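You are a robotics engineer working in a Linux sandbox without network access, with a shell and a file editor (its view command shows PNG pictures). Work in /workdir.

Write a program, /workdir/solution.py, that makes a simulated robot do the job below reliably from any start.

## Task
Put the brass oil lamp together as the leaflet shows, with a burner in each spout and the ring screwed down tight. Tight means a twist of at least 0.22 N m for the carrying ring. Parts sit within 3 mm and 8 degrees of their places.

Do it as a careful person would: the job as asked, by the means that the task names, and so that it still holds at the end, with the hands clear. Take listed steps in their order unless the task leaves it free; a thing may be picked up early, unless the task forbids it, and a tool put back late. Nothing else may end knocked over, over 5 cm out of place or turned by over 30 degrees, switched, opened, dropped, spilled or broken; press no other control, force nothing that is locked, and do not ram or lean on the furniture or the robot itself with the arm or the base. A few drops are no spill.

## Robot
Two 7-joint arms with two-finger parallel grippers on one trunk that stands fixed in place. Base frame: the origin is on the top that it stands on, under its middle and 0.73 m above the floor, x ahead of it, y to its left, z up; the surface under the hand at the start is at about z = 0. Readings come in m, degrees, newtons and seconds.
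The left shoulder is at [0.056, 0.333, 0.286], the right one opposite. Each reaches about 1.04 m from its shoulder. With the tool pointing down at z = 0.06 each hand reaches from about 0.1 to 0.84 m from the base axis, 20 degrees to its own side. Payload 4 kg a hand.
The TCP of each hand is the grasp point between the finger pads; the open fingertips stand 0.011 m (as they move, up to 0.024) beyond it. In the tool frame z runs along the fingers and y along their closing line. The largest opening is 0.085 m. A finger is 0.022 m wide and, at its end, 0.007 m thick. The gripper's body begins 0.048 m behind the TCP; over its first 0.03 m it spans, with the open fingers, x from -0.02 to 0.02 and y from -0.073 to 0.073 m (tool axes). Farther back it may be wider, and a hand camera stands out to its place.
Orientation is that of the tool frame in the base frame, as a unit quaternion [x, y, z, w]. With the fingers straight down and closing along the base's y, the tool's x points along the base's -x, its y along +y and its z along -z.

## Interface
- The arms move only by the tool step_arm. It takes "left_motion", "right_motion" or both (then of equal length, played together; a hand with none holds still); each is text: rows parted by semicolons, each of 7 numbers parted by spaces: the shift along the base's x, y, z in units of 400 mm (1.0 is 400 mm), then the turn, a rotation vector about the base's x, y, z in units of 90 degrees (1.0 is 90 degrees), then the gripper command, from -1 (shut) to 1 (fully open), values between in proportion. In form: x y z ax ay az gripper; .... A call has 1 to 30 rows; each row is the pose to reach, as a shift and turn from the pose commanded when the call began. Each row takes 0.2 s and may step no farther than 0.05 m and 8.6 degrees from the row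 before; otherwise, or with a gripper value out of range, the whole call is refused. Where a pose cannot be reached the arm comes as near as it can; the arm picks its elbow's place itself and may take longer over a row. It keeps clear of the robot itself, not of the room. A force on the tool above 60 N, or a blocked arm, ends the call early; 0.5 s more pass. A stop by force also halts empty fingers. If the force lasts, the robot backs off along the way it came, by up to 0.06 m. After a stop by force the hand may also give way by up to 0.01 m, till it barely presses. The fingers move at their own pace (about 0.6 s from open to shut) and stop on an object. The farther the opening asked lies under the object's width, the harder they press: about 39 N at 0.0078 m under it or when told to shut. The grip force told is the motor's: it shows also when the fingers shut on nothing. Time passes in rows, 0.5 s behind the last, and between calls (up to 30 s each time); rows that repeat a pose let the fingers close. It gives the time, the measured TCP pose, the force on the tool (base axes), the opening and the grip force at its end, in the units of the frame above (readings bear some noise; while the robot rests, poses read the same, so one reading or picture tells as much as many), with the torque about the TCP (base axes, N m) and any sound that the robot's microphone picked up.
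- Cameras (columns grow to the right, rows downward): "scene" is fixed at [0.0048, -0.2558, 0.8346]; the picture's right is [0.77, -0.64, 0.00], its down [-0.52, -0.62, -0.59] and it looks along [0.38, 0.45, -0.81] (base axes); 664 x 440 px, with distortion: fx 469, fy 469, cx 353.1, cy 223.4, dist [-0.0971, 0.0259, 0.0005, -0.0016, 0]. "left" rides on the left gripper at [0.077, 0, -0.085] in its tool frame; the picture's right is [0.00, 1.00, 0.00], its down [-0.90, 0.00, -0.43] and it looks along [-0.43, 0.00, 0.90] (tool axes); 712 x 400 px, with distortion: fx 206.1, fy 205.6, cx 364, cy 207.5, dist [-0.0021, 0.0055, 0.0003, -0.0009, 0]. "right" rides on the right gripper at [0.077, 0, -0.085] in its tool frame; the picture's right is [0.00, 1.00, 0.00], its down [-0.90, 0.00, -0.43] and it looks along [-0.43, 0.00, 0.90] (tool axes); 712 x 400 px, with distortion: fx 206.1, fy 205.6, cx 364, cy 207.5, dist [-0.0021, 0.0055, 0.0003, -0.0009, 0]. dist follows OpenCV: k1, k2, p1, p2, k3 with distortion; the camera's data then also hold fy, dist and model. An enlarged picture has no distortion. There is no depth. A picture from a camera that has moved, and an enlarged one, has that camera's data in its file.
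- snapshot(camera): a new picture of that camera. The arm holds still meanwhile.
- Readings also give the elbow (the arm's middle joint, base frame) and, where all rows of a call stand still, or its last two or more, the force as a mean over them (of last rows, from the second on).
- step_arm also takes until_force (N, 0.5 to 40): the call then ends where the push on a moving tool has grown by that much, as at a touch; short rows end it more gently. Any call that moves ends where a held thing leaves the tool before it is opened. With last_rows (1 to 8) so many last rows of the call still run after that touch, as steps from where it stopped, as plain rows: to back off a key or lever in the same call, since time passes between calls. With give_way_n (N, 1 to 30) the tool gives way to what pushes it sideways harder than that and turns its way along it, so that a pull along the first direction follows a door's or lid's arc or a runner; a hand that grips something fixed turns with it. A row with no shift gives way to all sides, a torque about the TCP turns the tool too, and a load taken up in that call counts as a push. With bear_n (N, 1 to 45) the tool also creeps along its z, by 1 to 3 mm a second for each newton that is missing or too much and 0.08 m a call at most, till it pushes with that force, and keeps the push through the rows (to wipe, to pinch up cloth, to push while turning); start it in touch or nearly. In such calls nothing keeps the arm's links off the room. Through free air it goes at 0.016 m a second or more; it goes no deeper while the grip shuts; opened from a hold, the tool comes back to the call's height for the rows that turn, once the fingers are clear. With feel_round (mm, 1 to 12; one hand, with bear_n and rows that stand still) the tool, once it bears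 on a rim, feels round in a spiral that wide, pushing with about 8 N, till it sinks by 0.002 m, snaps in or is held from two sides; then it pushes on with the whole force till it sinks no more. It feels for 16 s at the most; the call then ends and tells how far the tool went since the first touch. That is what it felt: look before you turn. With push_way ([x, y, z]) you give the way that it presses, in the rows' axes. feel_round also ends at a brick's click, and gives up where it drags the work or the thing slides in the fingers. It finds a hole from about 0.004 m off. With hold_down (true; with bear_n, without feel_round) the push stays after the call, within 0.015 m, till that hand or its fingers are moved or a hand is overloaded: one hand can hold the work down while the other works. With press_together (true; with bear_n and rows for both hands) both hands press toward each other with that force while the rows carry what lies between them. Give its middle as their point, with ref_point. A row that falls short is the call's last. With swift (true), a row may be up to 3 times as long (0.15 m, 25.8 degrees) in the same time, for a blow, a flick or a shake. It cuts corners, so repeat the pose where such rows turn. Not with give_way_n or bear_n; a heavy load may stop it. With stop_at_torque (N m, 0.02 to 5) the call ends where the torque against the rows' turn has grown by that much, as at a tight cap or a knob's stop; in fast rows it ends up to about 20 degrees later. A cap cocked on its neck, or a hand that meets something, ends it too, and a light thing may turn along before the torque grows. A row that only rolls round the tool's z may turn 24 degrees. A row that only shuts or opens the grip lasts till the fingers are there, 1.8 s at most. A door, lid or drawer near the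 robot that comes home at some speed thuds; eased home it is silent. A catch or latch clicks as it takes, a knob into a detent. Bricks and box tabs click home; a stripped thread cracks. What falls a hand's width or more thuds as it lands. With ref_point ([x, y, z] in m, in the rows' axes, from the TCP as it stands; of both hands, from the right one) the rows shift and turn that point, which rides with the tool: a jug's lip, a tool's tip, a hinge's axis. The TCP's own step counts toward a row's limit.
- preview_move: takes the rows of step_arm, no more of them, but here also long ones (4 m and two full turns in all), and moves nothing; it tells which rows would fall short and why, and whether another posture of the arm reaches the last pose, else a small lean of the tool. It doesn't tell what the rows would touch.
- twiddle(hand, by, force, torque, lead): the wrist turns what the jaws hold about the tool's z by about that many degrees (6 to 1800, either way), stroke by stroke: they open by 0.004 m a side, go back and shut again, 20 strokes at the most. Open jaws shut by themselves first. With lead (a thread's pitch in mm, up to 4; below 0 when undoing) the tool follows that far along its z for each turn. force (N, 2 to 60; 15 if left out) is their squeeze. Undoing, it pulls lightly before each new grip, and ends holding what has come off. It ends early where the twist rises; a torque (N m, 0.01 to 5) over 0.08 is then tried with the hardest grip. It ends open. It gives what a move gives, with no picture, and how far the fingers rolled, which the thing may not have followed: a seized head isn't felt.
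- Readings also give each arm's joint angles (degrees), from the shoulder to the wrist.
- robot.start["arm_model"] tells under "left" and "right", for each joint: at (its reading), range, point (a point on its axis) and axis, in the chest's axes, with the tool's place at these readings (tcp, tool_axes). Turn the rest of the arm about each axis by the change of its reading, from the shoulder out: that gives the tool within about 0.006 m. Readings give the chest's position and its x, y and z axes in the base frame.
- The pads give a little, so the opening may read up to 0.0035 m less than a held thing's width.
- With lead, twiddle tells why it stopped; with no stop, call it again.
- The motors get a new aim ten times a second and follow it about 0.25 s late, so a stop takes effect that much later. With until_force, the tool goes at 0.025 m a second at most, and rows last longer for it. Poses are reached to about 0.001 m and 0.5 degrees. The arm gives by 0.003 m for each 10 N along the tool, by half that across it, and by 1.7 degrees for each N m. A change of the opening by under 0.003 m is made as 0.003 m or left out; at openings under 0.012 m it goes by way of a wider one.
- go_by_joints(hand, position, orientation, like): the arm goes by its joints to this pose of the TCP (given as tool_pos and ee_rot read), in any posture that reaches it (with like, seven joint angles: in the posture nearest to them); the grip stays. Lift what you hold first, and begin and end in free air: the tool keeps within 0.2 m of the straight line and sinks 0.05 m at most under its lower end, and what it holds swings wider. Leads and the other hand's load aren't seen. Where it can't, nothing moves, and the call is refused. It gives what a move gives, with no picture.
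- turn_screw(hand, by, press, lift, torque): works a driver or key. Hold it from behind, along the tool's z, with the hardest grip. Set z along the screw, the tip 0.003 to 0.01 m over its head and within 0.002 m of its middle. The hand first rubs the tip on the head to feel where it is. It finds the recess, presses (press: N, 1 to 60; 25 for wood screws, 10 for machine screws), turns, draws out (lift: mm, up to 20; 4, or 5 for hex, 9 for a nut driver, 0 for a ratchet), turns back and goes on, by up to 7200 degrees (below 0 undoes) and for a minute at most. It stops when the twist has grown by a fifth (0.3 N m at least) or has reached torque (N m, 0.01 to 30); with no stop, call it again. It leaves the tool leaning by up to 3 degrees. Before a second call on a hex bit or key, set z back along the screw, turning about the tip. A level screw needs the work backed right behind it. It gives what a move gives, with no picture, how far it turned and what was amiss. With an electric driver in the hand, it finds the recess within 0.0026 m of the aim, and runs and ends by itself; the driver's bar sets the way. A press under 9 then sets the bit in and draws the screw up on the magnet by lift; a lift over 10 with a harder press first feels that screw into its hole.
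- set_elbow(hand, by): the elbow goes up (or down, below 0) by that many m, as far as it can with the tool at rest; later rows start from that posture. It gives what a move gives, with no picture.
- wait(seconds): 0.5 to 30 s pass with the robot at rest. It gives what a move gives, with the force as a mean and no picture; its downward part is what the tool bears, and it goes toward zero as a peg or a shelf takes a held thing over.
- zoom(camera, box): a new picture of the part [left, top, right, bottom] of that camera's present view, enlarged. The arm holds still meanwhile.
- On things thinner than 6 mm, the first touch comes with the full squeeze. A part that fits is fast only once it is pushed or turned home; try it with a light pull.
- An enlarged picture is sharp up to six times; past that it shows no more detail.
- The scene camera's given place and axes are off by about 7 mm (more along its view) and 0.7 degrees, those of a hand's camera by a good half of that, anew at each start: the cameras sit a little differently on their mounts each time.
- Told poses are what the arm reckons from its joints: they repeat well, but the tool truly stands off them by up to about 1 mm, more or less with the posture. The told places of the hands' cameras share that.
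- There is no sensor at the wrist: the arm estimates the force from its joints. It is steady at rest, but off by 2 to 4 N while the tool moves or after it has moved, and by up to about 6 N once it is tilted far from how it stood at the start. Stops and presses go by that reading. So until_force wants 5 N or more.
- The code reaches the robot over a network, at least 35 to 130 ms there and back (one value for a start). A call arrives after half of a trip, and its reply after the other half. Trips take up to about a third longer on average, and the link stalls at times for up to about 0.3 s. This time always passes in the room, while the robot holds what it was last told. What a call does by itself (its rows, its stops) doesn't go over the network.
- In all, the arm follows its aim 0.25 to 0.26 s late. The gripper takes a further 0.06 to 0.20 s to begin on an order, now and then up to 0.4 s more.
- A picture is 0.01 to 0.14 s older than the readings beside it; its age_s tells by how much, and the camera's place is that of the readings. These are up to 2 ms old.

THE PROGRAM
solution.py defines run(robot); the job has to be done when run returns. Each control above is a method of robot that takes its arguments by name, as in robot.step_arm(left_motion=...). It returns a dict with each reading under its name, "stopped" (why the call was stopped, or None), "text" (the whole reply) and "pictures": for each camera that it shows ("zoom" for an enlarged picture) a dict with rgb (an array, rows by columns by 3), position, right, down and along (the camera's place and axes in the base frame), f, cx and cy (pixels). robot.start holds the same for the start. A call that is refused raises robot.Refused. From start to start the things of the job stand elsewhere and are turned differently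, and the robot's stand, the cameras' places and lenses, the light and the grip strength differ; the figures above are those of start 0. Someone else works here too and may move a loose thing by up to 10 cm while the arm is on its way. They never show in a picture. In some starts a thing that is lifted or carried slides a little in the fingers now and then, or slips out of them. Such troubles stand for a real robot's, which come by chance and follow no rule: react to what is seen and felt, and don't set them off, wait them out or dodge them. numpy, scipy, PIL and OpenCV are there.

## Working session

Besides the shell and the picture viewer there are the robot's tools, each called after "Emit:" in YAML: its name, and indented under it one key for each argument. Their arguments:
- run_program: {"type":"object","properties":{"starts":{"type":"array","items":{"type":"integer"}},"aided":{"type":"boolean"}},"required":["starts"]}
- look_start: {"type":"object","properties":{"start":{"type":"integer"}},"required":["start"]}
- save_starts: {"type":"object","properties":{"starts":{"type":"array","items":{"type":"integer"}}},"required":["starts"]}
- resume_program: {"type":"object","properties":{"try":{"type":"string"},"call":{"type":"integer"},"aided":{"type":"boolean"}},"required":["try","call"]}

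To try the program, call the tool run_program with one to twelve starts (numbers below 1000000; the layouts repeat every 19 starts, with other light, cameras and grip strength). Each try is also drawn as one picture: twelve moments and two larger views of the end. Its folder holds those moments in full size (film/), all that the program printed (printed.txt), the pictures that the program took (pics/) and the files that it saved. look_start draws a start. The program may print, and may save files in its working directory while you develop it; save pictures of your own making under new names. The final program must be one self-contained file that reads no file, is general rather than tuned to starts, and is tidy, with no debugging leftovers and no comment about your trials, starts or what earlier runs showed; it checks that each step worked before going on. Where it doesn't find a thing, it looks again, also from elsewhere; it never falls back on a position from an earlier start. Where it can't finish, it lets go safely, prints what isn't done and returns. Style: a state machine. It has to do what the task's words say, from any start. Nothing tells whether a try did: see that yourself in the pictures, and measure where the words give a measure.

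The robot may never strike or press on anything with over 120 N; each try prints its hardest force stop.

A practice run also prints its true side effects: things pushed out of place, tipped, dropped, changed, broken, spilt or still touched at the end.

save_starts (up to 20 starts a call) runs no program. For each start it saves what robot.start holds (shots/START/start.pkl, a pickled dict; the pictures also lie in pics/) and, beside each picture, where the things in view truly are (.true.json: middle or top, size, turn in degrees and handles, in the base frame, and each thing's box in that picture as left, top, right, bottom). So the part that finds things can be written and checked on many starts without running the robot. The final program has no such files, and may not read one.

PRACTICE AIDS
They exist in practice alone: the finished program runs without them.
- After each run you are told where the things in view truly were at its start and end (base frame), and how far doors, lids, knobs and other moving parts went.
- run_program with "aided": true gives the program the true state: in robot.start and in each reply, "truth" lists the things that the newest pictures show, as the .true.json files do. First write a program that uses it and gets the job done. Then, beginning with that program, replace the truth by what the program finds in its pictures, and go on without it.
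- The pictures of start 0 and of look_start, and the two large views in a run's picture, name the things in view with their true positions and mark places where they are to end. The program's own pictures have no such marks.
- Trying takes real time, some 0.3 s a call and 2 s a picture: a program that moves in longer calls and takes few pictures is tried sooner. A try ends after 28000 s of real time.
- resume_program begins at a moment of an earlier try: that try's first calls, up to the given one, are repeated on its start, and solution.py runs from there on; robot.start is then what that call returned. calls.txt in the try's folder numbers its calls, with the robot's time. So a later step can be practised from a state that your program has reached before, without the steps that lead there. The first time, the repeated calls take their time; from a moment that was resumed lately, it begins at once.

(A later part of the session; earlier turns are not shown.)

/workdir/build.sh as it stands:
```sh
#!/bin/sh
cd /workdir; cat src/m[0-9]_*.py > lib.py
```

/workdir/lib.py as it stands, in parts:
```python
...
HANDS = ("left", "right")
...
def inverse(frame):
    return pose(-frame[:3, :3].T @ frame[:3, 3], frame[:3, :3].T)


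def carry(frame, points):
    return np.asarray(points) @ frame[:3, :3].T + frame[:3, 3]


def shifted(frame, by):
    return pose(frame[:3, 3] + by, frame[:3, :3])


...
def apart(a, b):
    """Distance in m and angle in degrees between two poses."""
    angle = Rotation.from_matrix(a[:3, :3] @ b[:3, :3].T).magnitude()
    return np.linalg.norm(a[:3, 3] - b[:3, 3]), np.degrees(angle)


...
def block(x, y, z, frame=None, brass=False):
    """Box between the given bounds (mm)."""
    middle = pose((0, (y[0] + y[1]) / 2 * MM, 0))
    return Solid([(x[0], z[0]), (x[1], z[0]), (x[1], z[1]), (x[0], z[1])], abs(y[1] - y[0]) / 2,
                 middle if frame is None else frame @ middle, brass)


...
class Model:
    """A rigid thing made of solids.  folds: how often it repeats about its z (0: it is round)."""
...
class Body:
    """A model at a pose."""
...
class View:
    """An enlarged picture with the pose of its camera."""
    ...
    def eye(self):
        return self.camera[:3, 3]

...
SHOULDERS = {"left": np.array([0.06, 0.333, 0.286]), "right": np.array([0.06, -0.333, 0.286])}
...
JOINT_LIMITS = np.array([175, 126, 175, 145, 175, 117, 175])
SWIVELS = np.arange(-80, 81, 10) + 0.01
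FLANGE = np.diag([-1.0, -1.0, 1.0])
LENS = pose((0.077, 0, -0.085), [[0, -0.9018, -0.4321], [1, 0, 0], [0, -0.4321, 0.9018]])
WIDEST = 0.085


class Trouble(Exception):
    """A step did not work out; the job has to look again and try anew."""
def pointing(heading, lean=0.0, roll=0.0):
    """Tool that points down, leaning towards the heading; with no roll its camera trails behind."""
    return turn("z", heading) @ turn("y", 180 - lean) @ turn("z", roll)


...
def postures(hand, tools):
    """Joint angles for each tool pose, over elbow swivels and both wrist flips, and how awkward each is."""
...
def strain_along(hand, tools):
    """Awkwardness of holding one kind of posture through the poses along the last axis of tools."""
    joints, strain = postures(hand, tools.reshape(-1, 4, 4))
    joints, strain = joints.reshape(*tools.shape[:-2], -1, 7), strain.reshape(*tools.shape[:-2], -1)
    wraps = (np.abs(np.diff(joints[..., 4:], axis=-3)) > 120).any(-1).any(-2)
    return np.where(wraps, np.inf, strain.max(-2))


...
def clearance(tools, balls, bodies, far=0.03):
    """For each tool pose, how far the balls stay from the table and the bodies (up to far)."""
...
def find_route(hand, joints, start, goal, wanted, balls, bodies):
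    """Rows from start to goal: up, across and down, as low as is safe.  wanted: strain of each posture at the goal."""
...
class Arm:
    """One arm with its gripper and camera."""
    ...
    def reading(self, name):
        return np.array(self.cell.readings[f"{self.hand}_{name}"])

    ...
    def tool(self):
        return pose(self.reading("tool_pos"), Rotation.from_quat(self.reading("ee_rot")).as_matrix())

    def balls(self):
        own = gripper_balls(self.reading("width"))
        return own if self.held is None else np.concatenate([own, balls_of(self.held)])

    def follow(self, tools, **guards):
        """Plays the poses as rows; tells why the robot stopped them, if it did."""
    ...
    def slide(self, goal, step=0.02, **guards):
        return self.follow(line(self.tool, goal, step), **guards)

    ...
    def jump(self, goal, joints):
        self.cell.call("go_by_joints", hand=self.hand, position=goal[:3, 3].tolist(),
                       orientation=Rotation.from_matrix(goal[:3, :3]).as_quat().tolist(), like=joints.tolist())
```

Emit:
run_program:
  starts: [9,1]

```text
start 9: the program ran to its end; ended at 203 s after 38 calls; force stops 0; side effects: none; picture: runs/013_start9/film.png
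truly, at the start (base frame, m): lamp foot middle [0.319, 0.1, 0.111], turned -60.0 degrees; lamp font middle [0.269, 0.377, 0.039], turned 125.0 degrees; wick burner middle [0.231, -0.058, 0.023], turned -90.0 degrees; wick burner middle [0.15, -0.06, 0.017], turned -65.0 degrees; wick burner middle [0.312, 0.018, 0.008], turned -14.0 degrees; wick burner middle [0.321, -0.255, 0.017], turned 173.0 degrees; font dome middle [0.416, 0.31, 0.036], turned -90.0 degrees; shade holder middle [0.418, -0.205, 0.031], turned 38.0 degrees; carrying ring middle [0.374, -0.105, 0.024], turned -151.0 degrees; burner board middle [0.331, -0.11, 0.013], turned -90.0 degrees; lamp leaflet middle [0.552, 0.1, 0.133], turned -90.0 degrees; pegged board middle [0.33, 0.31, 0.013], turned -90.0 degrees
truly, at the end (base frame, m): lamp foot middle [0.319, 0.1, 0.111], turned -60.0 degrees; lamp font middle [0.269, 0.377, 0.039], turned 125.0 degrees; wick burner middle [0.231, -0.058, 0.023], turned -90.0 degrees; wick burner middle [0.15, -0.06, 0.017], turned -65.0 degrees; wick burner middle [0.312, 0.018, 0.008], turned -14.0 degrees; wick burner middle [0.321, -0.255, 0.017], turned 173.0 degrees; font dome middle [0.416, 0.31, 0.036], turned -90.0 degrees; shade holder middle [0.418, -0.205, 0.031], turned 38.0 degrees; carrying ring middle [0.374, -0.105, 0.024], turned -151.0 degrees
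. 108.  -8.  98. -68.] sw -80/-59 0.7 0.2
left 24 0.0 None [-49.  37. -64.  77. -15. 100. 104.] [135. -84.  51.  85.  36. 105.  51.] sw -40/-122 1.0 0.3
left 8 0.0 None [ 11. -30.  -0. 120.  -0.  90. 135.] [146.  34. 171. 121.  -5.  93. 172.] sw 0/38 1.3 0.3
left 13 0.0 None [49. 23. 20. 72. -8. 86. 14.] [ 77.  40.  85.  74. -40.  99.  43.] sw 10/55 1.1 0.3
left 26 0.0 None [-73. -30.   6. 125. -22.  89. -79.] [ -30.  -36.   22.  126.  -11.   80. -108.] sw -10/-43 0.7 0.1
left 32 0.0 None [ 65.  27. -18.  66.   8.  88.  -1.] [ 58.  29. -31.  66.  15.  88.  -5.] sw -10/-20 0.7 0.4
left 11 0.0 None [-16.  13. -39. 110. -52.  29.  81.] [-25.  17. -51. 109. -43.  27.  75.] sw -10/-16 0.8 0.4
park left [   5.   20.   79.   84.  -20.   92. -153.] [   8.   18.   80.   86.  -18.   91. -153.] 12.200000000000003
right 22 0.0 None [ 51.  14.  33.  92.  18.  73. -86.] [ 54.  13.  36.  93.  18.  73. -85.] sw -10/-10 0.4 0.1
right 16 0.0 None [ 20.   4.  -0. 101.  11.  97.  26.] [ 40.   4.  22. 102.  10.  96.  28.] sw 0/-1 0.7 0.3
right 20 0.0 None [ 28.  10. -44.  92.   7.  81. 118.] [ 60.   7.  -5.  92.   1.  80. 125.] sw 10/2 0.9 0.5
right 28 0.0 None [-25.  -9. -41. 106.  -6.  80. -42.] [ 37.  -7.  12. 107.   2.  80. -53.] sw -10/3 1.5 0.6
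right 6 0.0 None [ 81.   2.  -0. 104.  26.  68. -81.] [ 61.   2. -20. 103.  26.  69. -80.] sw 0/2 1.1 0.6
right 18 0.0 None [  34.   26.   18.   67.   -8.   88. -145.] [  32.   26.   15.   68.   -6.   88. -146.] sw -10/-7 1.8 0.4
right 38 0.0 None [101.  -8.  45. 106.   6.  80. 118.] [ 29.  -6. -16. 106.  -2.  80. 130.] sw 10/-2 0.5 0.1
right 19 0.0 None [ 22. -31.  88. 122. -28.  97. 122.] [ 30. -56.  83. 130. -14.  79. 103.] sw 60/67 0.8 0.3
right 14 0.0 None [ -1.  26.  17.  56.  -8.  99. 106.] [ 22.  34.  63.  69. -30.  94. 125.] sw -10/-38 1.0 0.5
right 30 0.0 None [  89.   40.   29.   67. -151.  -95.   69.] [  96.   41.   41.   69. -157.  -92.   74.] sw -20/-27 1.8 0.6
right 24 0.0 None [ 23.  -2.   0. 108. -26.  69. -96.] [ -45.   38. -111.  106. -156.  -67.   30.] sw 0/57 1.1 0.4
right 17 0.0 None [  52.   20.   -0.   97. -122.  -34.  100.] [ 10.  35. -67.  96. -93. -64.  88.] sw 0/38 0.9 0.3
right 19 0.0 None [ 14.  41. -13.  47. -15. 100. 104.] [ 12.  42. -19.  46. -12. 100. 103.] sw 10/16 1.3 0.3
right 17 0.0 None [-21. -18. -16. 114.  -5.  83.  11.] [ -3. -17.  -3. 114.  -1.  82.   4.] sw -10/-2 1.2 0.4
park right [   5.   20.   79.   84.  -20.   92. -153.] [   7.   18.   80.   86.  -18.   91. -153.] 8.599999999999994

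start 1: the program ran to its end; ended at 174 s after 39 calls; force stops 0; side effects: none; picture: runs/013_start1/film.png
truly, at the start (base frame, m): lamp foot middle [0.355, -0.141, 0.111], turned -131.0 degrees; lamp font middle [0.352, 0.16, 0.025], turned -166.0 degrees; wick burner middle [0.285, -0.308, 0.023], turned -90.0 degrees; wick burner middle [0.167, -0.327, 0.017], turned 121.0 degrees; wick burner middle [0.34, -0.308, 0.023], turned -90.0 degrees; wick burner middle [0.34, -0.36, 0.023], turned -90.0 degrees; font dome middle [0.479, 0.161, 0.028], turned 121.0 degrees; shade holder middle [0.373, -0.491, 0.024], turned 162.0 degrees; carrying ring middle [0.441, -0.341, 0.024], turned 129.0 degrees; lamp leaflet middle [0.606, -0.15, 0.133], turned -90.0 degrees; pegged board middle [0.385, 0.06, 0.013], turned -90.0 degrees; burner board middle [0.385, -0.36, 0.013], turned -90.0 degrees
truly, at the end (base frame, m): lamp foot middle [0.355, -0.141, 0.111], turned -131.0 degrees; lamp font middle [0.352, 0.16, 0.025], turned -166.0 degrees; wick burner middle [0.285, -0.308, 0.023], turned -90.0 degrees; wick burner middle [0.167, -0.327, 0.017], turned 121.0 degrees; wick burner middle [0.34, -0.308, 0.023], turned -90.0 degrees; wick burner middle [0.34, -0.36, 0.023], turned -90.0 degrees; font dome middle [0.479, 0.161, 0.028], turned 121.0 degrees; shade holder middle [0.373, -0.491, 0.024], turned 162.0 degrees; carrying ring middle [0.441, -0.341, 0.024], turned 129.0 degrees
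] [-26. -22. -17. 121.   7.  58. 148.] sw -10/16 0.7 0.2
left 26 0.0 None [-21.  38. -32.  92. 141. -95. 128.] [-24.  40. -38.  91. 144. -93. 125.] sw -20/-26 0.8 0.1
left 37 0.1 None [ 16.  -7.  -0. 101.   7.  62. -16.] [ -0.  -5. -14. 111.   5.  50. -15.] sw 0/2 0.8 0.2
left 4 0.0 None [ -3.  -9. -45. 111.  18.  66. -73.] [-21. -11. -57. 110.  14.  64. -66.] sw 10/16 0.6 0.1
left 13 0.0 None [  56.   34.   31.   58.  -16.   92. -151.] [  25.   35.  -35.   57.   20.   93. -174.] sw 20/-25 0.6 0.3
left 36 0.0 None [ 10.  11.  44.  97. 156. -94. -42.] [-22.   8.   6.  97. 160. -92. -49.] sw 10/1 0.5 0.4
left 22 0.0 None [  84.   40.   15.   82.   63.   78. -119.] [  89.   40.   23.   84.   60.   74. -117.] sw 10/14 1.7 0.5
park left [   5.   20.   79.   84.  -20.   92. -153.] [   7.   18.   80.   85.  -18.   91. -153.] 5.3999999999999915
right 37 0.0 None [ 29. -27.   7. 119.   3.  88.  29.] [ 63. -32.  21. 120.  11.  91.   8.] sw 10/34 0.8 0.3
right 13 0.0 None [ 19.  15.  30.  84.  -8.  82. -37.] [ 32.  17.  49.  86. -13.  84. -31.] sw -10/-17 0.3 0.3
right 22 0.1 None [62. 27. 39. 80. 31. 94. 72.] [51. 26. 20. 88. 36. 90. 60.] sw -20/-9 0.4 0.3
right 18 0.0 None [ 34.   2.  -0.  94. -48.  96. 105.] [ 38.   8.   5. 114. -50.  81. 125.] sw 0/-0 0.4 0.7
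right 12 0.0 None [ -3. -12. -26. 110.  -5.  81.  45.] [ 31. -11.   0. 110.   0.  81.  35.] sw -10/0 0.9 0.6
right 8 0.0 None [ 11.  21. -22.  76.   8.  85.  95.] [ 25.  20.  -1.  76.   0.  84. 102.] sw 10/2 1.5 0.3
right 19 0.0 None [ 84.   7.  66.  97.  -7.  80. -42.] [ 41.   3.  17.  97.  -1.  80. -48.] sw -10/-1 1.0 0.5
right 6 0.0 None [  7.  18. -25.  80.   8.  83. -12.] [36. 17. 16. 81. -4. 83.  0.] sw 10/-5 0.9 0.4
right 14 0.0 None [  6.  36. -15.  56. -15.  97. 108.] [  7.  36. -10.  55. -18.  98. 110.] sw 10/8 0.6 0.5
right 27 0.0 None [-68.  -5.   0. 111. -10.  97. -24.] [-27.  -7.  37. 111.  -8.  96. -29.] sw 0/7 0.8 0.4
right 19 0.0 None [ 45.  41.  -0.  40.   0.  99. -13.] [ 41.  42. -10.  40.   7.  99. -16.] sw 0/10 0.6 0.4
right 14 0.0 None [  -7.   -9.  -44.  106.   -6.   80. -106.] [  37.   -6.   -7.  106.   -0.   80. -114.] sw -10/-1 1.0 0.4
right 4 0.0 None [  58.   16.   -0.   81.    0.   83. -147.] [  50.   16.  -10.   81.    3.   82. -149.] sw 0/5 1.2 0.2
right 10 0.0 None [ 68.  46.  38.  46.  24. 102. -95.] [  55.   44.    1.   55.   45.  102. -113.] sw -30/1 1.6 0.5
park right [   5.   20.   79.   84.  -20.   92. -153.] [   7.   18.   80.   85.  -18.   92. -153.] 4.399999999999977
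```

```bash
cd /workdir; head -14 runs/013_start9/printed.txt; head -10 runs/013_start1/printed.txt; ls -la --time-style=full-iso runs/013_start9 runs/013_start1 | cut -c30-; cat runs/013_start9/calls.txt | cut -c1-100 | head -5
```

```text
park left [   5.   20.   79.   84.  -20.   92. -153.] [   7.   18.   80.   85.  -18.   92. -153.] 14.900000000000002
park right [   5.   20.   79.   84.  -20.   92. -153.] [   8.   18.   81.   86.  -18.   91. -153.] 15.5
left 33 0.0 None [-20.  18. -26.  81.   8.  83.  19.] [ 6. 16. 10. 81. -3. 83. 30.] sw -10/3 0.9 0.1
left 16 0.0 None [-36.  13. -35.  88.   7.  81. 146.] [-14.  11.  -6.  88.   2.  81. 153.] sw -10/-3 0.9 0.5
left 20 0.0 None [ 18. -23. -10. 117.  -4.  85. -27.] [-11. -26. -24. 116. -10.  88. -10.] sw 10/27 0.6 0.2
left 12 0.0 None [-51.  28. -42. 113. -29.  97. -40.] [-34.  24. -16. 112. -32. 104. -29.] sw -20/-8 1.4 0.1
left 15 0.0 None [ 79.  34.   0.  43.  -0. 104. -86.] [ 67.  34. -24.  56.  13.  93. -95.] sw 0/-18 1.2 0.4
left 18 0.0 None [-31.  18. -25.  80.   8.  83.  63.] [-35.  20. -32.  79.  11.  84.  61.] sw -10/-14 0.9 0.3
left 22 0.0 None [  89.   25.   22.  112. -120.  -79.   46.] [  75.   23.    4.  113. -116.  -85.   42.] sw 10/1 1.2 0.2
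left 35 0.1 None [115. -52.  80.  94. -20. 108. -89.] [114. -55.  98. 108.  -8.  98. -68.] sw -80/-59 0.7 0.2
left 24 0.0 None [-49.  37. -64.  77. -15. 100. 104.] [135. -84.  51.  85.  36. 105.  51.] sw -40/-122 1.0 0.3
left 8 0.0 None [ 11. -30.  -0. 120.  -0.  90. 135.] [146.  34. 171. 121.  -5.  93. 172.] sw 0/38 1.3 0.3
left 13 0.0 None [49. 23. 20. 72. -8. 86. 14.] [ 77.  40.  85.  74. -40.  99.  43.] sw 10/55 1.1 0.3
left 26 0.0 None [-73. -30.   6. 125. -22.  89. -79.] [ -30.  -36.   22.  126.  -11.   80. -108.] sw -10/-43 0.7 0.1
park left [   5.   20.   79.   84.  -20.   92. -153.] [   8.   18.   81.   86.  -18.   91. -153.] 15.499999999999998
park right [   5.   20.   79.   84.  -20.   92. -153.] [   8.   18.   80.   85.  -18.   91. -153.] 2.8000000000000007
no route
left 46 0.0 None [ 21.   8.   0. 114. 138. -89. -49.] [ -4.   9. -28. 113. 140. -86. -52.] sw 0/-6 1.6 0.2
left 31 0.0 None [  37.   -5.   -0.  127.   35.   96. -141.] [  -0.   -5.  -33.  126.   35.   92. -136.] sw 0/4 1.6 0.5
left 30 0.0 None [ 14.  15. -34. 114. 106. -62. -59.] [ 13.  24. -37. 120. 103. -56. -46.] sw -10/-16 1.0 0.6
no route
left 26 0.0 None [ 24. -13.  24. 111.   5.  82. 140.] [ 12. -13.  16. 111.   4.  81. 145.] sw -10/-7 0.5 0.5
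left 28 0.0 None [  19.   -8.  -49.  111.   11.   93. -136.] [  -7.  -14.  -64.  110.    8.   91. -124.] sw 10/22 0.7 0.3
left 4 0.0 None [ -25.   -7.  -63.  103.   -6.   80. -105.] [ -11.   -3.  -52.  102.   -2.   80. -109.] sw 10/4 0.5 0.3


4096 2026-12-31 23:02:42.996736235 +0000 .
4096 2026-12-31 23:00:55.184731688 +0000 ..
 765 1970-01-01 00:00:00.000000000 +0000 calls.txt
4096 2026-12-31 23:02:42.976736234 +0000 film
3108 1970-01-01 00:00:00.000000000 +0000 film.png
4096 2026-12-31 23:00:55.556302451 +0000 pics
3594 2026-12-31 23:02:35.956735938 +0000 printed.txt
3972 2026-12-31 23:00:55.191102179 +0000 solution.py



4096 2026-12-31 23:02:59.528736932 +0000 .
4096 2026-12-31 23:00:55.184731688 +0000 ..
 747 1970-01-01 00:00:00.000000000 +0000 calls.txt
4096 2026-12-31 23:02:59.496736931 +0000 film
3669 1970-01-01 00:00:00.000000000 +0000 film.png
4096 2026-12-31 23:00:55.404210422 +0000 pics
3555 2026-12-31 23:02:51.412736590 +0000 printed.txt
3972 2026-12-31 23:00:55.056663203 +0000 solution.py
1 1.0 s step_arm
2 2.2 s step_arm
3 17.1 s go_by_joints
4 32.6 s go_by_joints
5 39.1 s step_arm
```

```bash
cd /workdir
python3 - <<'E'
s=open('/workdir/src/m4_arms.py').read()
s=s.replace("np.arange(-80, 81, 10)","np.arange(-50, 51, 10)")
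s+='''
    def travel(self, goal, wanted=None):
        """Goes to the goal by a free route."""
        wanted = strain_along(self.hand, goal[None]) if wanted is None else wanted
        route = find_route(self.hand, self.reading("joint angles"), self.tool, goal, wanted, self.balls(),
                           self.cell.obstacles())
        if route is None:
            raise Trouble("no free route")
        stopped = self.follow(route[0])
        if stopped:
            raise Trouble(f"the {self.hand} arm did not arrive: {stopped}")

    def travel_to_any(self, goals):
        """Goes to the easiest of these poses that is free."""
        goals = np.array(goals)
        cost = strain_along(self.hand, goals[:, None]).min(1) + [apart(self.tool, goal)[1] / 90 for goal in goals]
        cost[clearance(goals, self.balls(), self.cell.obstacles()) < 0.02] = np.inf
        if not np.isfinite(cost.min()):
            raise Trouble("no free pose to go to")
        self.travel(goals[cost.argmin()])

    def _zoom(self, box):
        return self.cell.call("zoom", camera=self.hand, box=[int(side) for side in box])["pictures"]["zoom"]

    def look(self, point, radius):
        """Enlarged picture of what lies within the radius of the point."""
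        local = carry(inverse(self.tool @ LENS @ self.mount), point)
        middle = PICTURE_CENTRE + PICTURE_FOCUS * local[:2] / max(local[2], 0.02)
        half = np.clip(PICTURE_FOCUS * radius * np.linalg.norm(local) / max(local[2], 0.02) ** 2, 30, 198) * np.array([1.78, 1])
        middle = np.clip(middle, half, PICTURE_SIZE - half)
        return self._view(self._zoom([*middle - half, *middle + half]))

    def panorama(self):
        """All that the camera sees past the fingers, enlarged three times."""
        tiles = [self._zoom((left, top, left + 232, top + 130)) for left in (22, 248, 474) for top in (2, 126)]
        whole = dict(tiles[0], rgb=np.zeros((770, 2090, 3), np.uint8))
        for tile in tiles:
            ratio = whole["f"] / tile["f"]
            warp = np.array([[ratio, 0, whole["cx"] - ratio * tile["cx"]], [0, ratio, whole["cy"] - ratio * tile["cy"]]])
            cv2.warpAffine(tile["rgb"], warp, (2090, 770), whole["rgb"], cv2.INTER_LINEAR, cv2.BORDER_TRANSPARENT)
        return self._view(whole)

    def _view(self, picture):
        self.cell.log.append(dict(picture, hand=self.hand, tool=self.tool, width=float(self.reading("width")), truth=self.cell.readings.get("truth"), name=self.cell.tag))
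        return View(picture, self.hand, self.mount)
'''
s=s.replace("WIDEST = 0.085\n","PICTURE_SIZE, PICTURE_CENTRE, PICTURE_FOCUS = np.array([712, 400]), np.array([364, 207]), 206\nWIDEST = 0.085\n")
open('/workdir/src/m4_arms.py','w').write(s)
E
./build.sh
cat > src/e7.py <<'E'

import time,pickle
NAMES={'lamp foot':'foot','lamp font':'font','wick burner':'burner','font dome':'dome','shade holder':'shade','carrying ring':'ring'}
class Cell:
    def __init__(s,robot): s.robot=robot;s.readings=robot.start;s.log=[];s.tag='';s.bodies=[]
    def call(s,name,**kw):
        s.readings=getattr(s.robot,name)(**kw);return s.readings
    def obstacles(s): return s.bodies
def run(robot):
    c=Cell(robot)
    try: work(c)
    finally: pickle.dump(c.log,open('views.pkl','wb'))
def work(c):
    A={h:Arm(c,h) for h in HANDS};tr=c.robot.start['truth']
    wall=Body(Model('w',[block((-100,800),(-700,700),(0,270))],gap=0.02),np.eye(4));c.bodies=[wall]
    def park(h):
        s=1 if h=='left' else -1
        T=shifted(pointing(s*45+180),(0.3,s*0.62,0.38));a=A[h];q=a.reading('joint angles')
        if abs(q[0])>110 or abs(q[2])>110:
            q,st=postures(h,T[None]);a.jump(T,q[0,st.argmin()])
        else: a.travel(T)
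        print('park',h,a.reading('joint angles'),c.readings['time_s'])
    for h in HANDS: A[h].slide(shifted(A[h].tool,(0,0,0.38-A[h].tool[2,3])),0.045)
    for h in sorted(HANDS,key=lambda h:-abs(A[h].tool[1,3])): park(h)
    for h in HANDS:
        s=1 if h=='left' else -1;a=A[h]
        for x,y in((0.33,0.36),(0.39,0.12)):
            a.travel(shifted(pointing(180),(x,s*y,0.42)));c.tag='pano';a.panorama()
        foot=np.array([t for t in c.readings['truth']+tr if t['name']=='lamp foot'][0]['centre'])*[1,1,0]
        bearing=np.degrees(np.arctan2(*(foot-SHOULDERS[h])[1::-1]))
        for k in (0,1,2):
            a.travel(shifted(pointing(bearing+180-s*0-45+(k-1)*120+0),foot+(0,0,0.30)));c.tag='cal'
            a.look(foot+(0,0,0.03),0.075);a.look(foot+(0,0,0.19),0.04);print(a.reading('joint angles'))
        park(h)
E
cat lib.py src/e7.py > solution.py
```

```text
(no output)
```

Emit:
run_program:
  starts: [0,1,3,4,8,10]
  aided: true

```text
start 0: the program crashed; ended at 19 s after 12 calls; force stops 0; side effects: none; picture: runs/014_start0/film.png
truly, at the start (base frame, m): lamp foot middle [0.395, 0.141, 0.111], turned -68.0 degrees; lamp font middle [0.315, 0.383, 0.039], turned -50.0 degrees; wick burner middle [0.387, 0.028, 0.017], turned -94.0 degrees; wick burner middle [0.167, -0.033, 0.017], turned 49.0 degrees; wick burner middle [0.34, -0.008, 0.023], turned -90.0 degrees; wick burner middle [0.34, -0.06, 0.023], turned -90.0 degrees; font dome middle [0.503, 0.41, 0.036], turned 105.0 degrees; shade holder middle [0.395, -0.09, 0.04], turned 93.0 degrees; carrying ring middle [0.301, -0.157, 0.013], turned 84.0 degrees; burner board middle [0.385, -0.06, 0.013], turned -90.0 degrees; pegged board middle [0.385, 0.36,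 0.013], turned -90.0 degrees; lamp leaflet middle [0.606, 0.15, 0.133], turned -90.0 degrees
truly, at the end (base frame, m): lamp foot middle [0.395, 0.141, 0.111], turned -68.0 degrees; lamp font middle [0.315, 0.383, 0.039], turned -50.0 degrees; wick burner middle [0.387, 0.028, 0.017], turned -94.0 degrees; wick burner middle [0.167, -0.033, 0.017], turned 49.0 degrees; wick burner middle [0.34, -0.008, 0.023], turned -90.0 degrees; wick burner middle [0.34, -0.06, 0.023], turned -90.0 degrees; font dome middle [0.503, 0.41, 0.036], turned 105.0 degrees; shade holder middle [0.395, -0.09, 0.04], turned 93.0 degrees; carrying ring middle [0.301, -0.157, 0.013], turned 84.0 degrees; pegged board middle [0.385, 0.36, 0.013], turned -90.0 degrees
park left [-92.8  15.2 -56.   82.4  12.3  89.1  -7.5] 8.4
park right [-14.1   9.7  44.9  84.7  -7.   88.5  14. ] 16.4
Traceback (most recent call last):
  File "solution.py", line 735, in run
    try: work(c)
         ~~~~^^^
  File "solution.py", line 752, in work
    a.travel(shifted(pointing(180),(x,s*y,0.42)));c.tag='pano';a.panorama()
                                                               ~~~~~~~~~~^^
  File "solution.py", line 720, in panorama
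    return self._view(whole)
           ~~~~~~~~~~^^^^^^^
  File "solution.py", line 723, in _view
    self.cell.log.append(dict(picture, hand=self.hand, tool=self.tool, width=float(self.reading("width")), truth=self.cell.readings.get("truth"), name=self.cell.tag))
                                                            ^^^^^^^^^
  File "solution.py", line 646, in tool
    return pose(self.reading("tool_pos"), Rotation.from_quat(self.reading("ee_rot")).as_matrix())
                ~~~~~~~~~~~~^^^^^^^^^^^^
  File "solution.py", line 642, in reading
    return np.array(self.cell.readings[f"{self.hand}_{name}"])
                    ~~~~~~~~~~~~~~~~~~^^^^^^^^^^^^^^^^^^^^^^^
KeyError: 'left_tool_pos'

start 1: the program crashed; ended at 16 s after 11 calls; force stops 0; side effects: none; picture: runs/014_start1/film.png
truly, at the start (base frame, m): lamp foot middle [0.355, -0.141, 0.111], turned -131.0 degrees; lamp font middle [0.352, 0.16, 0.025], turned -166.0 degrees; wick burner middle [0.285, -0.308, 0.023], turned -90.0 degrees; wick burner middle [0.167, -0.327, 0.017], turned 121.0 degrees; wick burner middle [0.34, -0.308, 0.023], turned -90.0 degrees; wick burner middle [0.34, -0.36, 0.023], turned -90.0 degrees; font dome middle [0.479, 0.161, 0.028], turned 121.0 degrees; shade holder middle [0.373, -0.491, 0.024], turned 162.0 degrees; carrying ring middle [0.441, -0.341, 0.024], turned 129.0 degrees; lamp leaflet middle [0.606, -0.15, 0.133], turned -90.0 degrees; pegged board middle [0.385, 0.06, 0.013], turned -90.0 degrees; burner board middle [0.385, -0.36, 0.013], turned -90.0 degrees
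truly, at the end (base frame, m): lamp foot middle [0.355, -0.141, 0.111], turned -131.0 degrees; lamp font middle [0.352, 0.16, 0.025], turned -166.0 degrees; wick burner middle [0.285, -0.308, 0.023], turned -90.0 degrees; wick burner middle [0.167, -0.327, 0.017], turned 121.0 degrees; wick burner middle [0.34, -0.308, 0.023], turned -90.0 degrees; wick burner middle [0.34, -0.36, 0.023], turned -90.0 degrees; font dome middle [0.479, 0.161, 0.028], turned 121.0 degrees; shade holder middle [0.373, -0.491, 0.024], turned 162.0 degrees; carrying ring middle [0.441, -0.341, 0.024], turned 129.0 degrees
park right [-28.1   8.6  27.2  84.4  -3.9  88.   10.2] 6.4
park left [-13.    9.7  46.2  85.2  -7.   88.2  13.8] 12.9
Traceback (most recent call last):
  File "solution.py", line 735, in run
    try: work(c)
         ~~~~^^^
  File "solution.py", line 752, in work
    a.travel(shifted(pointing(180),(x,s*y,0.42)));c.tag='pano';a.panorama()
                                                               ~~~~~~~~~~^^
  File "solution.py", line 720, in panorama
    return self._view(whole)
           ~~~~~~~~~~^^^^^^^
  File "solution.py", line 723, in _view
    self.cell.log.append(dict(picture, hand=self.hand, tool=self.tool, width=float(self.reading("width")), truth=self.cell.readings.get("truth"), name=self.cell.tag))
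                                                            ^^^^^^^^^
  File "solution.py", line 646, in tool
    return pose(self.reading("tool_pos"), Rotation.from_quat(self.reading("ee_rot")).as_matrix())
                ~~~~~~~~~~~~^^^^^^^^^^^^
  File "solution.py", line 642, in reading
    return np.array(self.cell.readings[f"{self.hand}_{name}"])
                    ~~~~~~~~~~~~~~~~~~^^^^^^^^^^^^^^^^^^^^^^^
KeyError: 'left_tool_pos'

start 3: the program crashed; ended at 19 s after 12 calls; force stops 0; side effects: none; picture: runs/014_start3/film.png
truly, at the start (base frame, m): lamp foot middle [0.337, 0.121, 0.111], turned -79.0 degrees; lamp font middle [0.249, 0.415, 0.025], turned -160.0 degrees; wick burner middle [0.335, -0.001, 0.008], turned -178.0 degrees; wick burner middle [0.171, -0.128, 0.017], turned -118.0 degrees; wick burner middle [0.213, 0.008, 0.008], turned 11.0 degrees; wick burner middle [0.29, -0.11, 0.023], turned -90.0 degrees; font dome middle [0.453, 0.447, 0.016], turned -154.0 degrees; shade holder middle [0.372, -0.147, 0.04], turned 59.0 degrees; carrying ring middle [0.283, -0.203, 0.017], turned -168.0 degrees; pegged board middle [0.335, 0.31, 0.013], turned -90.0 degrees; lamp leaflet middle [0.556, 0.1, 0.133], turned -90.0 degrees; burner board middle [0.335, -0.11, 0.013], turned -90.0 degrees
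truly, at the end (base frame, m): lamp foot middle [0.337, 0.121, 0.111], turned -79.0 degrees; lamp font middle [0.249, 0.415, 0.025], turned -160.0 degrees; wick burner middle [0.335, -0.001, 0.008], turned -178.0 degrees; wick burner middle [0.171, -0.128, 0.017], turned -118.0 degrees; wick burner middle [0.213, 0.008, 0.008], turned 11.0 degrees; wick burner middle [0.29, -0.11, 0.023], turned -90.0 degrees; font dome middle [0.453, 0.447, 0.016], turned -154.0 degrees; shade holder middle [0.372, -0.147, 0.04], turned 59.0 degrees; carrying ring middle [0.283, -0.203, 0.017], turned -168.0 degrees; pegged board middle [0.335, 0.31, 0.013], turned -90.0 degrees
park left [-70.8   9.8 -24.7  83.2   4.   87.7   0.9] 9.0
park right [-29.3   8.6  25.6  84.5  -3.6  87.7   9.7] 16.4
Traceback (most recent call last):
  File "solution.py", line 735, in run
    try: work(c)
         ~~~~^^^
  File "solution.py", line 752, in work
    a.travel(shifted(pointing(180),(x,s*y,0.42)));c.tag='pano';a.panorama()
                                                               ~~~~~~~~~~^^
  File "solution.py", line 720, in panorama
    return self._view(whole)
           ~~~~~~~~~~^^^^^^^
  File "solution.py", line 723, in _view
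    self.cell.log.append(dict(picture, hand=self.hand, tool=self.tool, width=float(self.reading("width")), truth=self.cell.readings.get("truth"), name=self.cell.tag))
                                                            ^^^^^^^^^
  File "solution.py", line 646, in tool
    return pose(self.reading("tool_pos"), Rotation.from_quat(self.reading("ee_rot")).as_matrix())
                ~~~~~~~~~~~~^^^^^^^^^^^^
  File "solution.py", line 642, in reading
    return np.array(self.cell.readings[f"{self.hand}_{name}"])
                    ~~~~~~~~~~~~~~~~~~^^^^^^^^^^^^^^^^^^^^^^^
KeyError: 'left_tool_pos'

start 4: the program crashed; ended at 19 s after 12 calls; force stops 0; side effects: none; picture: runs/014_start4/film.png
truly, at the start (base frame, m): lamp foot middle [0.312, 0.102, 0.111], turned -128.0 degrees; lamp font middle [0.25, 0.383, 0.039], turned 117.0 degrees; wick burner middle [0.204, -0.022, 0.017], turned 11.0 degrees; wick burner middle [0.106, -0.075, 0.017], turned 173.0 degrees; wick burner middle [0.29, -0.058, 0.023], turned -90.0 degrees; wick burner middle [0.319, -0.256, 0.017], turned -53.0 degrees; font dome middle [0.42, 0.31, 0.036], turned -90.0 degrees; shade holder middle [0.417, -0.231, 0.021], turned -6.0 degrees; carrying ring middle [0.285, -0.178, 0.024], turned 151.0 degrees; lamp leaflet middle [0.556, 0.1, 0.133], turned -90.0 degrees; pegged board middle [0.335, 0.31, 0.013], turned -90.0 degrees; burner board middle [0.335, -0.11, 0.013], turned -90.0 degrees
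truly, at the end (base frame, m): lamp foot middle [0.312, 0.102, 0.111], turned -128.0 degrees; lamp font middle [0.25, 0.383, 0.039], turned 117.0 degrees; wick burner middle [0.204, -0.022, 0.017], turned 11.0 degrees; wick burner middle [0.106, -0.075, 0.017], turned 173.0 degrees; wick burner middle [0.29, -0.058, 0.023], turned -90.0 degrees; wick burner middle [0.319, -0.256, 0.017], turned -53.0 degrees; font dome middle [0.42, 0.31, 0.036], turned -90.0 degrees; shade holder middle [0.417, -0.231, 0.021], turned -6.0 degrees; carrying ring middle [0.285, -0.178, 0.024], turned 151.0 degrees; pegged board middle [0.335, 0.31, 0.013], turned -90.0 degrees
park left [-32.2   8.4  22.1  84.4  -3.2  87.7   9. ] 9.7
park right [-30.    8.4  24.7  84.4  -3.5  88.1   9.3] 16.3
Traceback (most recent call last):
  File "solution.py", line 735, in run
    try: work(c)
         ~~~~^^^
  File "solution.py", line 752, in work
    a.travel(shifted(pointing(180),(x,s*y,0.42)));c.tag='pano';a.panorama()
                                                               ~~~~~~~~~~^^
  File "solution.py", line 720, in panorama
    return self._view(whole)
           ~~~~~~~~~~^^^^^^^
  File "solution.py", line 723, in _view
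    self.cell.log.append(dict(picture, hand=self.hand, tool=self.tool, width=float(self.reading("width")), truth=self.cell.readings.get("truth"), name=self.cell.tag))
                                                            ^^^^^^^^^
  File "solution.py", line 646, in tool
    return pose(self.reading("tool_pos"), Rotation.from_quat(self.reading("ee_rot")).as_matrix())
                ~~~~~~~~~~~~^^^^^^^^^^^^
  File "solution.py", line 642, in reading
    return np.array(self.cell.readings[f"{self.hand}_{name}"])
                    ~~~~~~~~~~~~~~~~~~^^^^^^^^^^^^^^^^^^^^^^^
KeyError: 'left_tool_pos'

start 8: the program crashed; ended at 17 s after 12 calls; force stops 0; side effects: none; picture: runs/014_start8/film.png
truly, at the start (base frame, m): lamp foot middle [0.379, -0.13, 0.111], turned 112.0 degrees; lamp font middle [0.296, 0.099, 0.039], turned -127.0 degrees; wick burner middle [0.285, -0.308, 0.023], turned -90.0 degrees; wick burner middle [0.173, -0.368, 0.017], turned 58.0 degrees; wick burner middle [0.281, -0.259, 0.008], turned 1.0 degrees; wick burner middle [0.343, -0.524, 0.017], turned 140.0 degrees; font dome middle [0.502, 0.118, 0.036], turned -119.0 degrees; shade holder middle [0.486, -0.472, 0.022], turned -133.0 degrees; carrying ring middle [0.309, -0.364, 0.024], turned 111.0 degrees; burner board middle [0.385, -0.36, 0.013], turned -90.0 degrees; lamp leaflet middle [0.606, -0.15, 0.133], turned -90.0 degrees; pegged board middle [0.385, 0.06, 0.013], turned -90.0 degrees
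truly, at the end (base frame, m): lamp foot middle [0.379, -0.13, 0.111], turned 112.0 degrees; lamp font middle [0.296, 0.099, 0.039], turned -127.0 degrees; wick burner middle [0.285, -0.308, 0.023], turned -90.0 degrees; wick burner middle [0.173, -0.368, 0.017], turned 58.0 degrees; wick burner middle [0.281, -0.259, 0.008], turned 1.0 degrees; wick burner middle [0.343, -0.524, 0.017], turned 140.0 degrees; font dome middle [0.502, 0.118, 0.036], turned -119.0 degrees; shade holder middle [0.486, -0.472, 0.022], turned -133.0 degrees; carrying ring middle [0.309, -0.364, 0.024], turned 111.0 degrees
park right [-26.8   8.5  28.6  84.7  -4.1  87.7  10.5] 6.9
park left [-4.1 11.5 58.6 85.2 -9.8 88.7 17.4] 14.3
Traceback (most recent call last):
  File "solution.py", line 735, in run
    try: work(c)
         ~~~~^^^
  File "solution.py", line 752, in work
    a.travel(shifted(pointing(180),(x,s*y,0.42)));c.tag='pano';a.panorama()
                                                               ~~~~~~~~~~^^
  File "solution.py", line 720, in panorama
    return self._view(whole)
           ~~~~~~~~~~^^^^^^^
  File "solution.py", line 723, in _view
    self.cell.log.append(dict(picture, hand=self.hand, tool=self.tool, width=float(self.reading("width")), truth=self.cell.readings.get("truth"), name=self.cell.tag))
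                                                            ^^^^^^^^^
  File "solution.py", line 646, in tool
    return pose(self.reading("tool_pos"), Rotation.from_quat(self.reading("ee_rot")).as_matrix())
                ~~~~~~~~~~~~^^^^^^^^^^^^
  File "solution.py", line 642, in reading
    return np.array(self.cell.readings[f"{self.hand}_{name}"])
                    ~~~~~~~~~~~~~~~~~~^^^^^^^^^^^^^^^^^^^^^^^
KeyError: 'left_tool_pos'

start 10: the program crashed; ended at 20 s after 11 calls; force stops 0; side effects: none; picture: runs/014_start10/film.png
truly, at the start (base frame, m): lamp foot middle [0.405, -0.082, 0.111], turned -88.0 degrees; lamp font middle [0.322, 0.132, 0.039], turned -32.0 degrees; wick burner middle [0.285, -0.208, 0.023], turned -90.0 degrees; wick burner middle [0.18, -0.307, 0.017], turned 128.0 degrees; wick burner middle [0.235, -0.185, 0.008], turned -89.0 degrees; wick burner middle [0.34, -0.26, 0.023], turned -90.0 degrees; font dome middle [0.521, 0.256, 0.028], turned -180.0 degrees; shade holder middle [0.445, -0.26, 0.04], turned -90.0 degrees; carrying ring middle [0.361, -0.349, 0.015], turned -106.0 degrees; lamp leaflet middle [0.606, -0.05, 0.133], turned -90.0 degrees; burner board middle [0.385, -0.26, 0.013], turned -90.0 degrees; pegged board middle [0.385, 0.16, 0.013], turned -90.0 degrees
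truly, at the end (base frame, m): lamp foot middle [0.405, -0.082, 0.111], turned -88.0 degrees; lamp font middle [0.322, 0.132, 0.039], turned -32.0 degrees; wick burner middle [0.285, -0.208, 0.023], turned -90.0 degrees; wick burner middle [0.18, -0.307, 0.017], turned 128.0 degrees; wick burner middle [0.235, -0.185, 0.008], turned -89.0 degrees; wick burner middle [0.34, -0.26, 0.023], turned -90.0 degrees; font dome middle [0.521, 0.256, 0.028], turned -180.0 degrees; shade holder middle [0.445, -0.26, 0.04], turned -90.0 degrees; carrying ring middle [0.361, -0.349, 0.015], turned -106.0 degrees
park right [-50.5   8.4   0.   84.    0.   87.5   5.6] 10.6
park left [-27.    8.6  28.5  84.4  -4.1  88.1  10.3] 17.2
Traceback (most recent call last):
  File "solution.py", line 735, in run
    try: work(c)
         ~~~~^^^
  File "solution.py", line 752, in work
    a.travel(shifted(pointing(180),(x,s*y,0.42)));c.tag='pano';a.panorama()
                                                               ~~~~~~~~~~^^
  File "solution.py", line 720, in panorama
    return self._view(whole)
           ~~~~~~~~~~^^^^^^^
  File "solution.py", line 723, in _view
    self.cell.log.append(dict(picture, hand=self.hand, tool=self.tool, width=float(self.reading("width")), truth=self.cell.readings.get("truth"), name=self.cell.tag))
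                                                            ^^^^^^^^^
  File "solution.py", line 646, in tool
    return pose(self.reading("tool_pos"), Rotation.from_quat(self.reading("ee_rot")).as_matrix())
                ~~~~~~~~~~~~^^^^^^^^^^^^
  File "solution.py", line 642, in reading
    return np.array(self.cell.readings[f"{self.hand}_{name}"])
                    ~~~~~~~~~~~~~~~~~~^^^^^^^^^^^^^^^^^^^^^^^
KeyError: 'left_tool_pos'
```

```bash
cd /workdir; python3 - <<'E'
s=open('/workdir/src/e7.py').read()
s=s.replace("s.readings=getattr(s.robot,name)(**kw);return s.readings","s.readings={**s.readings,**getattr(s.robot,name)(**kw)};return s.readings")
s=s.replace("""    c=Cell(robot)
    try: work(c)
""","""    import sys,traceback
    sys.stdout=open('log.txt','w',buffering=1);c=Cell(robot)
    try: work(c)
    except Exception: traceback.print_exc(file=sys.stdout)
""")
open('/workdir/src/e7.py','w').write(s)
E
cat lib.py src/e7.py > solution.py
```

```text
(no output)
```

Emit:
run_program:
  starts: [0,3,4,10]
  aided: true

```text
start 0: the program ran to its end; ended at 41 s after 29 calls; force stops 0; side effects: none; picture: runs/015_start0/film.png
truly, at the start (base frame, m): lamp foot middle [0.395, 0.141, 0.111], turned -68.0 degrees; lamp font middle [0.315, 0.383, 0.039], turned -50.0 degrees; wick burner middle [0.387, 0.028, 0.017], turned -94.0 degrees; wick burner middle [0.167, -0.033, 0.017], turned 49.0 degrees; wick burner middle [0.34, -0.008, 0.023], turned -90.0 degrees; wick burner middle [0.34, -0.06, 0.023], turned -90.0 degrees; font dome middle [0.503, 0.41, 0.036], turned 105.0 degrees; shade holder middle [0.395, -0.09, 0.04], turned 93.0 degrees; carrying ring middle [0.301, -0.157, 0.013], turned 84.0 degrees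; burner board middle [0.385, -0.06, 0.013], turned -90.0 degrees; pegged board middle [0.385, 0.36, 0.013], turned -90.0 degrees; lamp leaflet middle [0.606, 0.15, 0.133], turned -90.0 degrees
truly, at the end (base frame, m): lamp foot middle [0.395, 0.141, 0.111], turned -68.0 degrees; lamp font middle [0.315, 0.383, 0.039], turned -50.0 degrees; wick burner middle [0.387, 0.028, 0.017], turned -94.0 degrees; wick burner middle [0.167, -0.033, 0.017], turned 49.0 degrees; wick burner middle [0.34, -0.008, 0.023], turned -90.0 degrees; wick burner middle [0.34, -0.06, 0.023], turned -90.0 degrees; font dome middle [0.503, 0.41, 0.036], turned 105.0 degrees; shade holder middle [0.395, -0.09, 0.04], turned 93.0 degrees; carrying ring middle [0.301, -0.157, 0.013], turned 84.0 degrees

start 3: the program ran to its end; ended at 63 s after 53 calls; force stops 0; side effects: none; picture: runs/015_start3/film.png
truly, at the start (base frame, m): lamp foot middle [0.337, 0.121, 0.111], turned -79.0 degrees; lamp font middle [0.249, 0.415, 0.025], turned -160.0 degrees; wick burner middle [0.335, -0.001, 0.008], turned -178.0 degrees; wick burner middle [0.171, -0.128, 0.017], turned -118.0 degrees; wick burner middle [0.213, 0.008, 0.008], turned 11.0 degrees; wick burner middle [0.29, -0.11, 0.023], turned -90.0 degrees; font dome middle [0.453, 0.447, 0.016], turned -154.0 degrees; shade holder middle [0.372, -0.147, 0.04], turned 59.0 degrees; carrying ring middle [0.283, -0.203, 0.017], turned -168.0 degrees; pegged board middle [0.335, 0.31, 0.013], turned -90.0 degrees; lamp leaflet middle [0.556, 0.1, 0.133], turned -90.0 degrees; burner board middle [0.335, -0.11, 0.013], turned -90.0 degrees
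truly, at the end (base frame, m): lamp foot middle [0.337, 0.121, 0.111], turned -79.0 degrees; lamp font middle [0.249, 0.415, 0.025], turned -160.0 degrees; wick burner middle [0.335, -0.001, 0.008], turned -178.0 degrees; wick burner middle [0.171, -0.128, 0.017], turned -118.0 degrees; wick burner middle [0.213, 0.008, 0.008], turned 11.0 degrees; wick burner middle [0.29, -0.11, 0.023], turned -90.0 degrees; font dome middle [0.453, 0.447, 0.016], turned -154.0 degrees; shade holder middle [0.372, -0.147, 0.04], turned 59.0 degrees; carrying ring middle [0.283, -0.203, 0.017], turned -168.0 degrees

start 4: the program ran to its end; ended at 63 s after 53 calls; force stops 0; side effects: none; picture: runs/015_start4/film.png
truly, at the start (base frame, m): lamp foot middle [0.312, 0.102, 0.111], turned -128.0 degrees; lamp font middle [0.25, 0.383, 0.039], turned 117.0 degrees; wick burner middle [0.204, -0.022, 0.017], turned 11.0 degrees; wick burner middle [0.106, -0.075, 0.017], turned 173.0 degrees; wick burner middle [0.29, -0.058, 0.023], turned -90.0 degrees; wick burner middle [0.319, -0.256, 0.017], turned -53.0 degrees; font dome middle [0.42, 0.31, 0.036], turned -90.0 degrees; shade holder middle [0.417, -0.231, 0.021], turned -6.0 degrees; carrying ring middle [0.285, -0.178, 0.024], turned 151.0 degrees; lamp leaflet middle [0.556, 0.1, 0.133], turned -90.0 degrees; pegged board middle [0.335, 0.31, 0.013], turned -90.0 degrees; burner board middle [0.335, -0.11, 0.013], turned -90.0 degrees
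truly, at the end (base frame, m): lamp foot middle [0.312, 0.102, 0.111], turned -128.0 degrees; lamp font middle [0.25, 0.383, 0.039], turned 117.0 degrees; wick burner middle [0.204, -0.022, 0.017], turned 11.0 degrees; wick burner middle [0.106, -0.075, 0.017], turned 173.0 degrees; wick burner middle [0.29, -0.058, 0.023], turned -90.0 degrees; wick burner middle [0.319, -0.256, 0.017], turned -53.0 degrees; font dome middle [0.42, 0.31, 0.036], turned -90.0 degrees; shade holder middle [0.417, -0.231, 0.021], turned -6.0 degrees; carrying ring middle [0.285, -0.178, 0.024], turned 151.0 degrees

start 10: the program ran to its end; ended at 68 s after 52 calls; force stops 0; side effects: none; picture: runs/015_start10/film.png
truly, at the start (base frame, m): lamp foot middle [0.405, -0.082, 0.111], turned -88.0 degrees; lamp font middle [0.322, 0.132, 0.039], turned -32.0 degrees; wick burner middle [0.285, -0.208, 0.023], turned -90.0 degrees; wick burner middle [0.18, -0.307, 0.017], turned 128.0 degrees; wick burner middle [0.235, -0.185, 0.008], turned -89.0 degrees; wick burner middle [0.34, -0.26, 0.023], turned -90.0 degrees; font dome middle [0.521, 0.256, 0.028], turned -180.0 degrees; shade holder middle [0.445, -0.26, 0.04], turned -90.0 degrees; carrying ring middle [0.361, -0.349, 0.015], turned -106.0 degrees; lamp leaflet middle [0.606, -0.05, 0.133], turned -90.0 degrees; burner board middle [0.385, -0.26, 0.013], turned -90.0 degrees; pegged board middle [0.385, 0.16, 0.013], turned -90.0 degrees
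truly, at the end (base frame, m): lamp foot middle [0.405, -0.082, 0.111], turned -88.0 degrees; lamp font middle [0.322, 0.132, 0.039], turned -32.0 degrees; wick burner middle [0.285, -0.208, 0.023], turned -90.0 degrees; wick burner middle [0.18, -0.307, 0.017], turned 128.0 degrees; wick burner middle [0.235, -0.185, 0.008], turned -89.0 degrees; wick burner middle [0.34, -0.26, 0.023], turned -90.0 degrees; font dome middle [0.521, 0.256, 0.028], turned -180.0 degrees; shade holder middle [0.445, -0.26, 0.04], turned -90.0 degrees; carrying ring middle [0.361, -0.349, 0.015], turned -106.0 degrees
```

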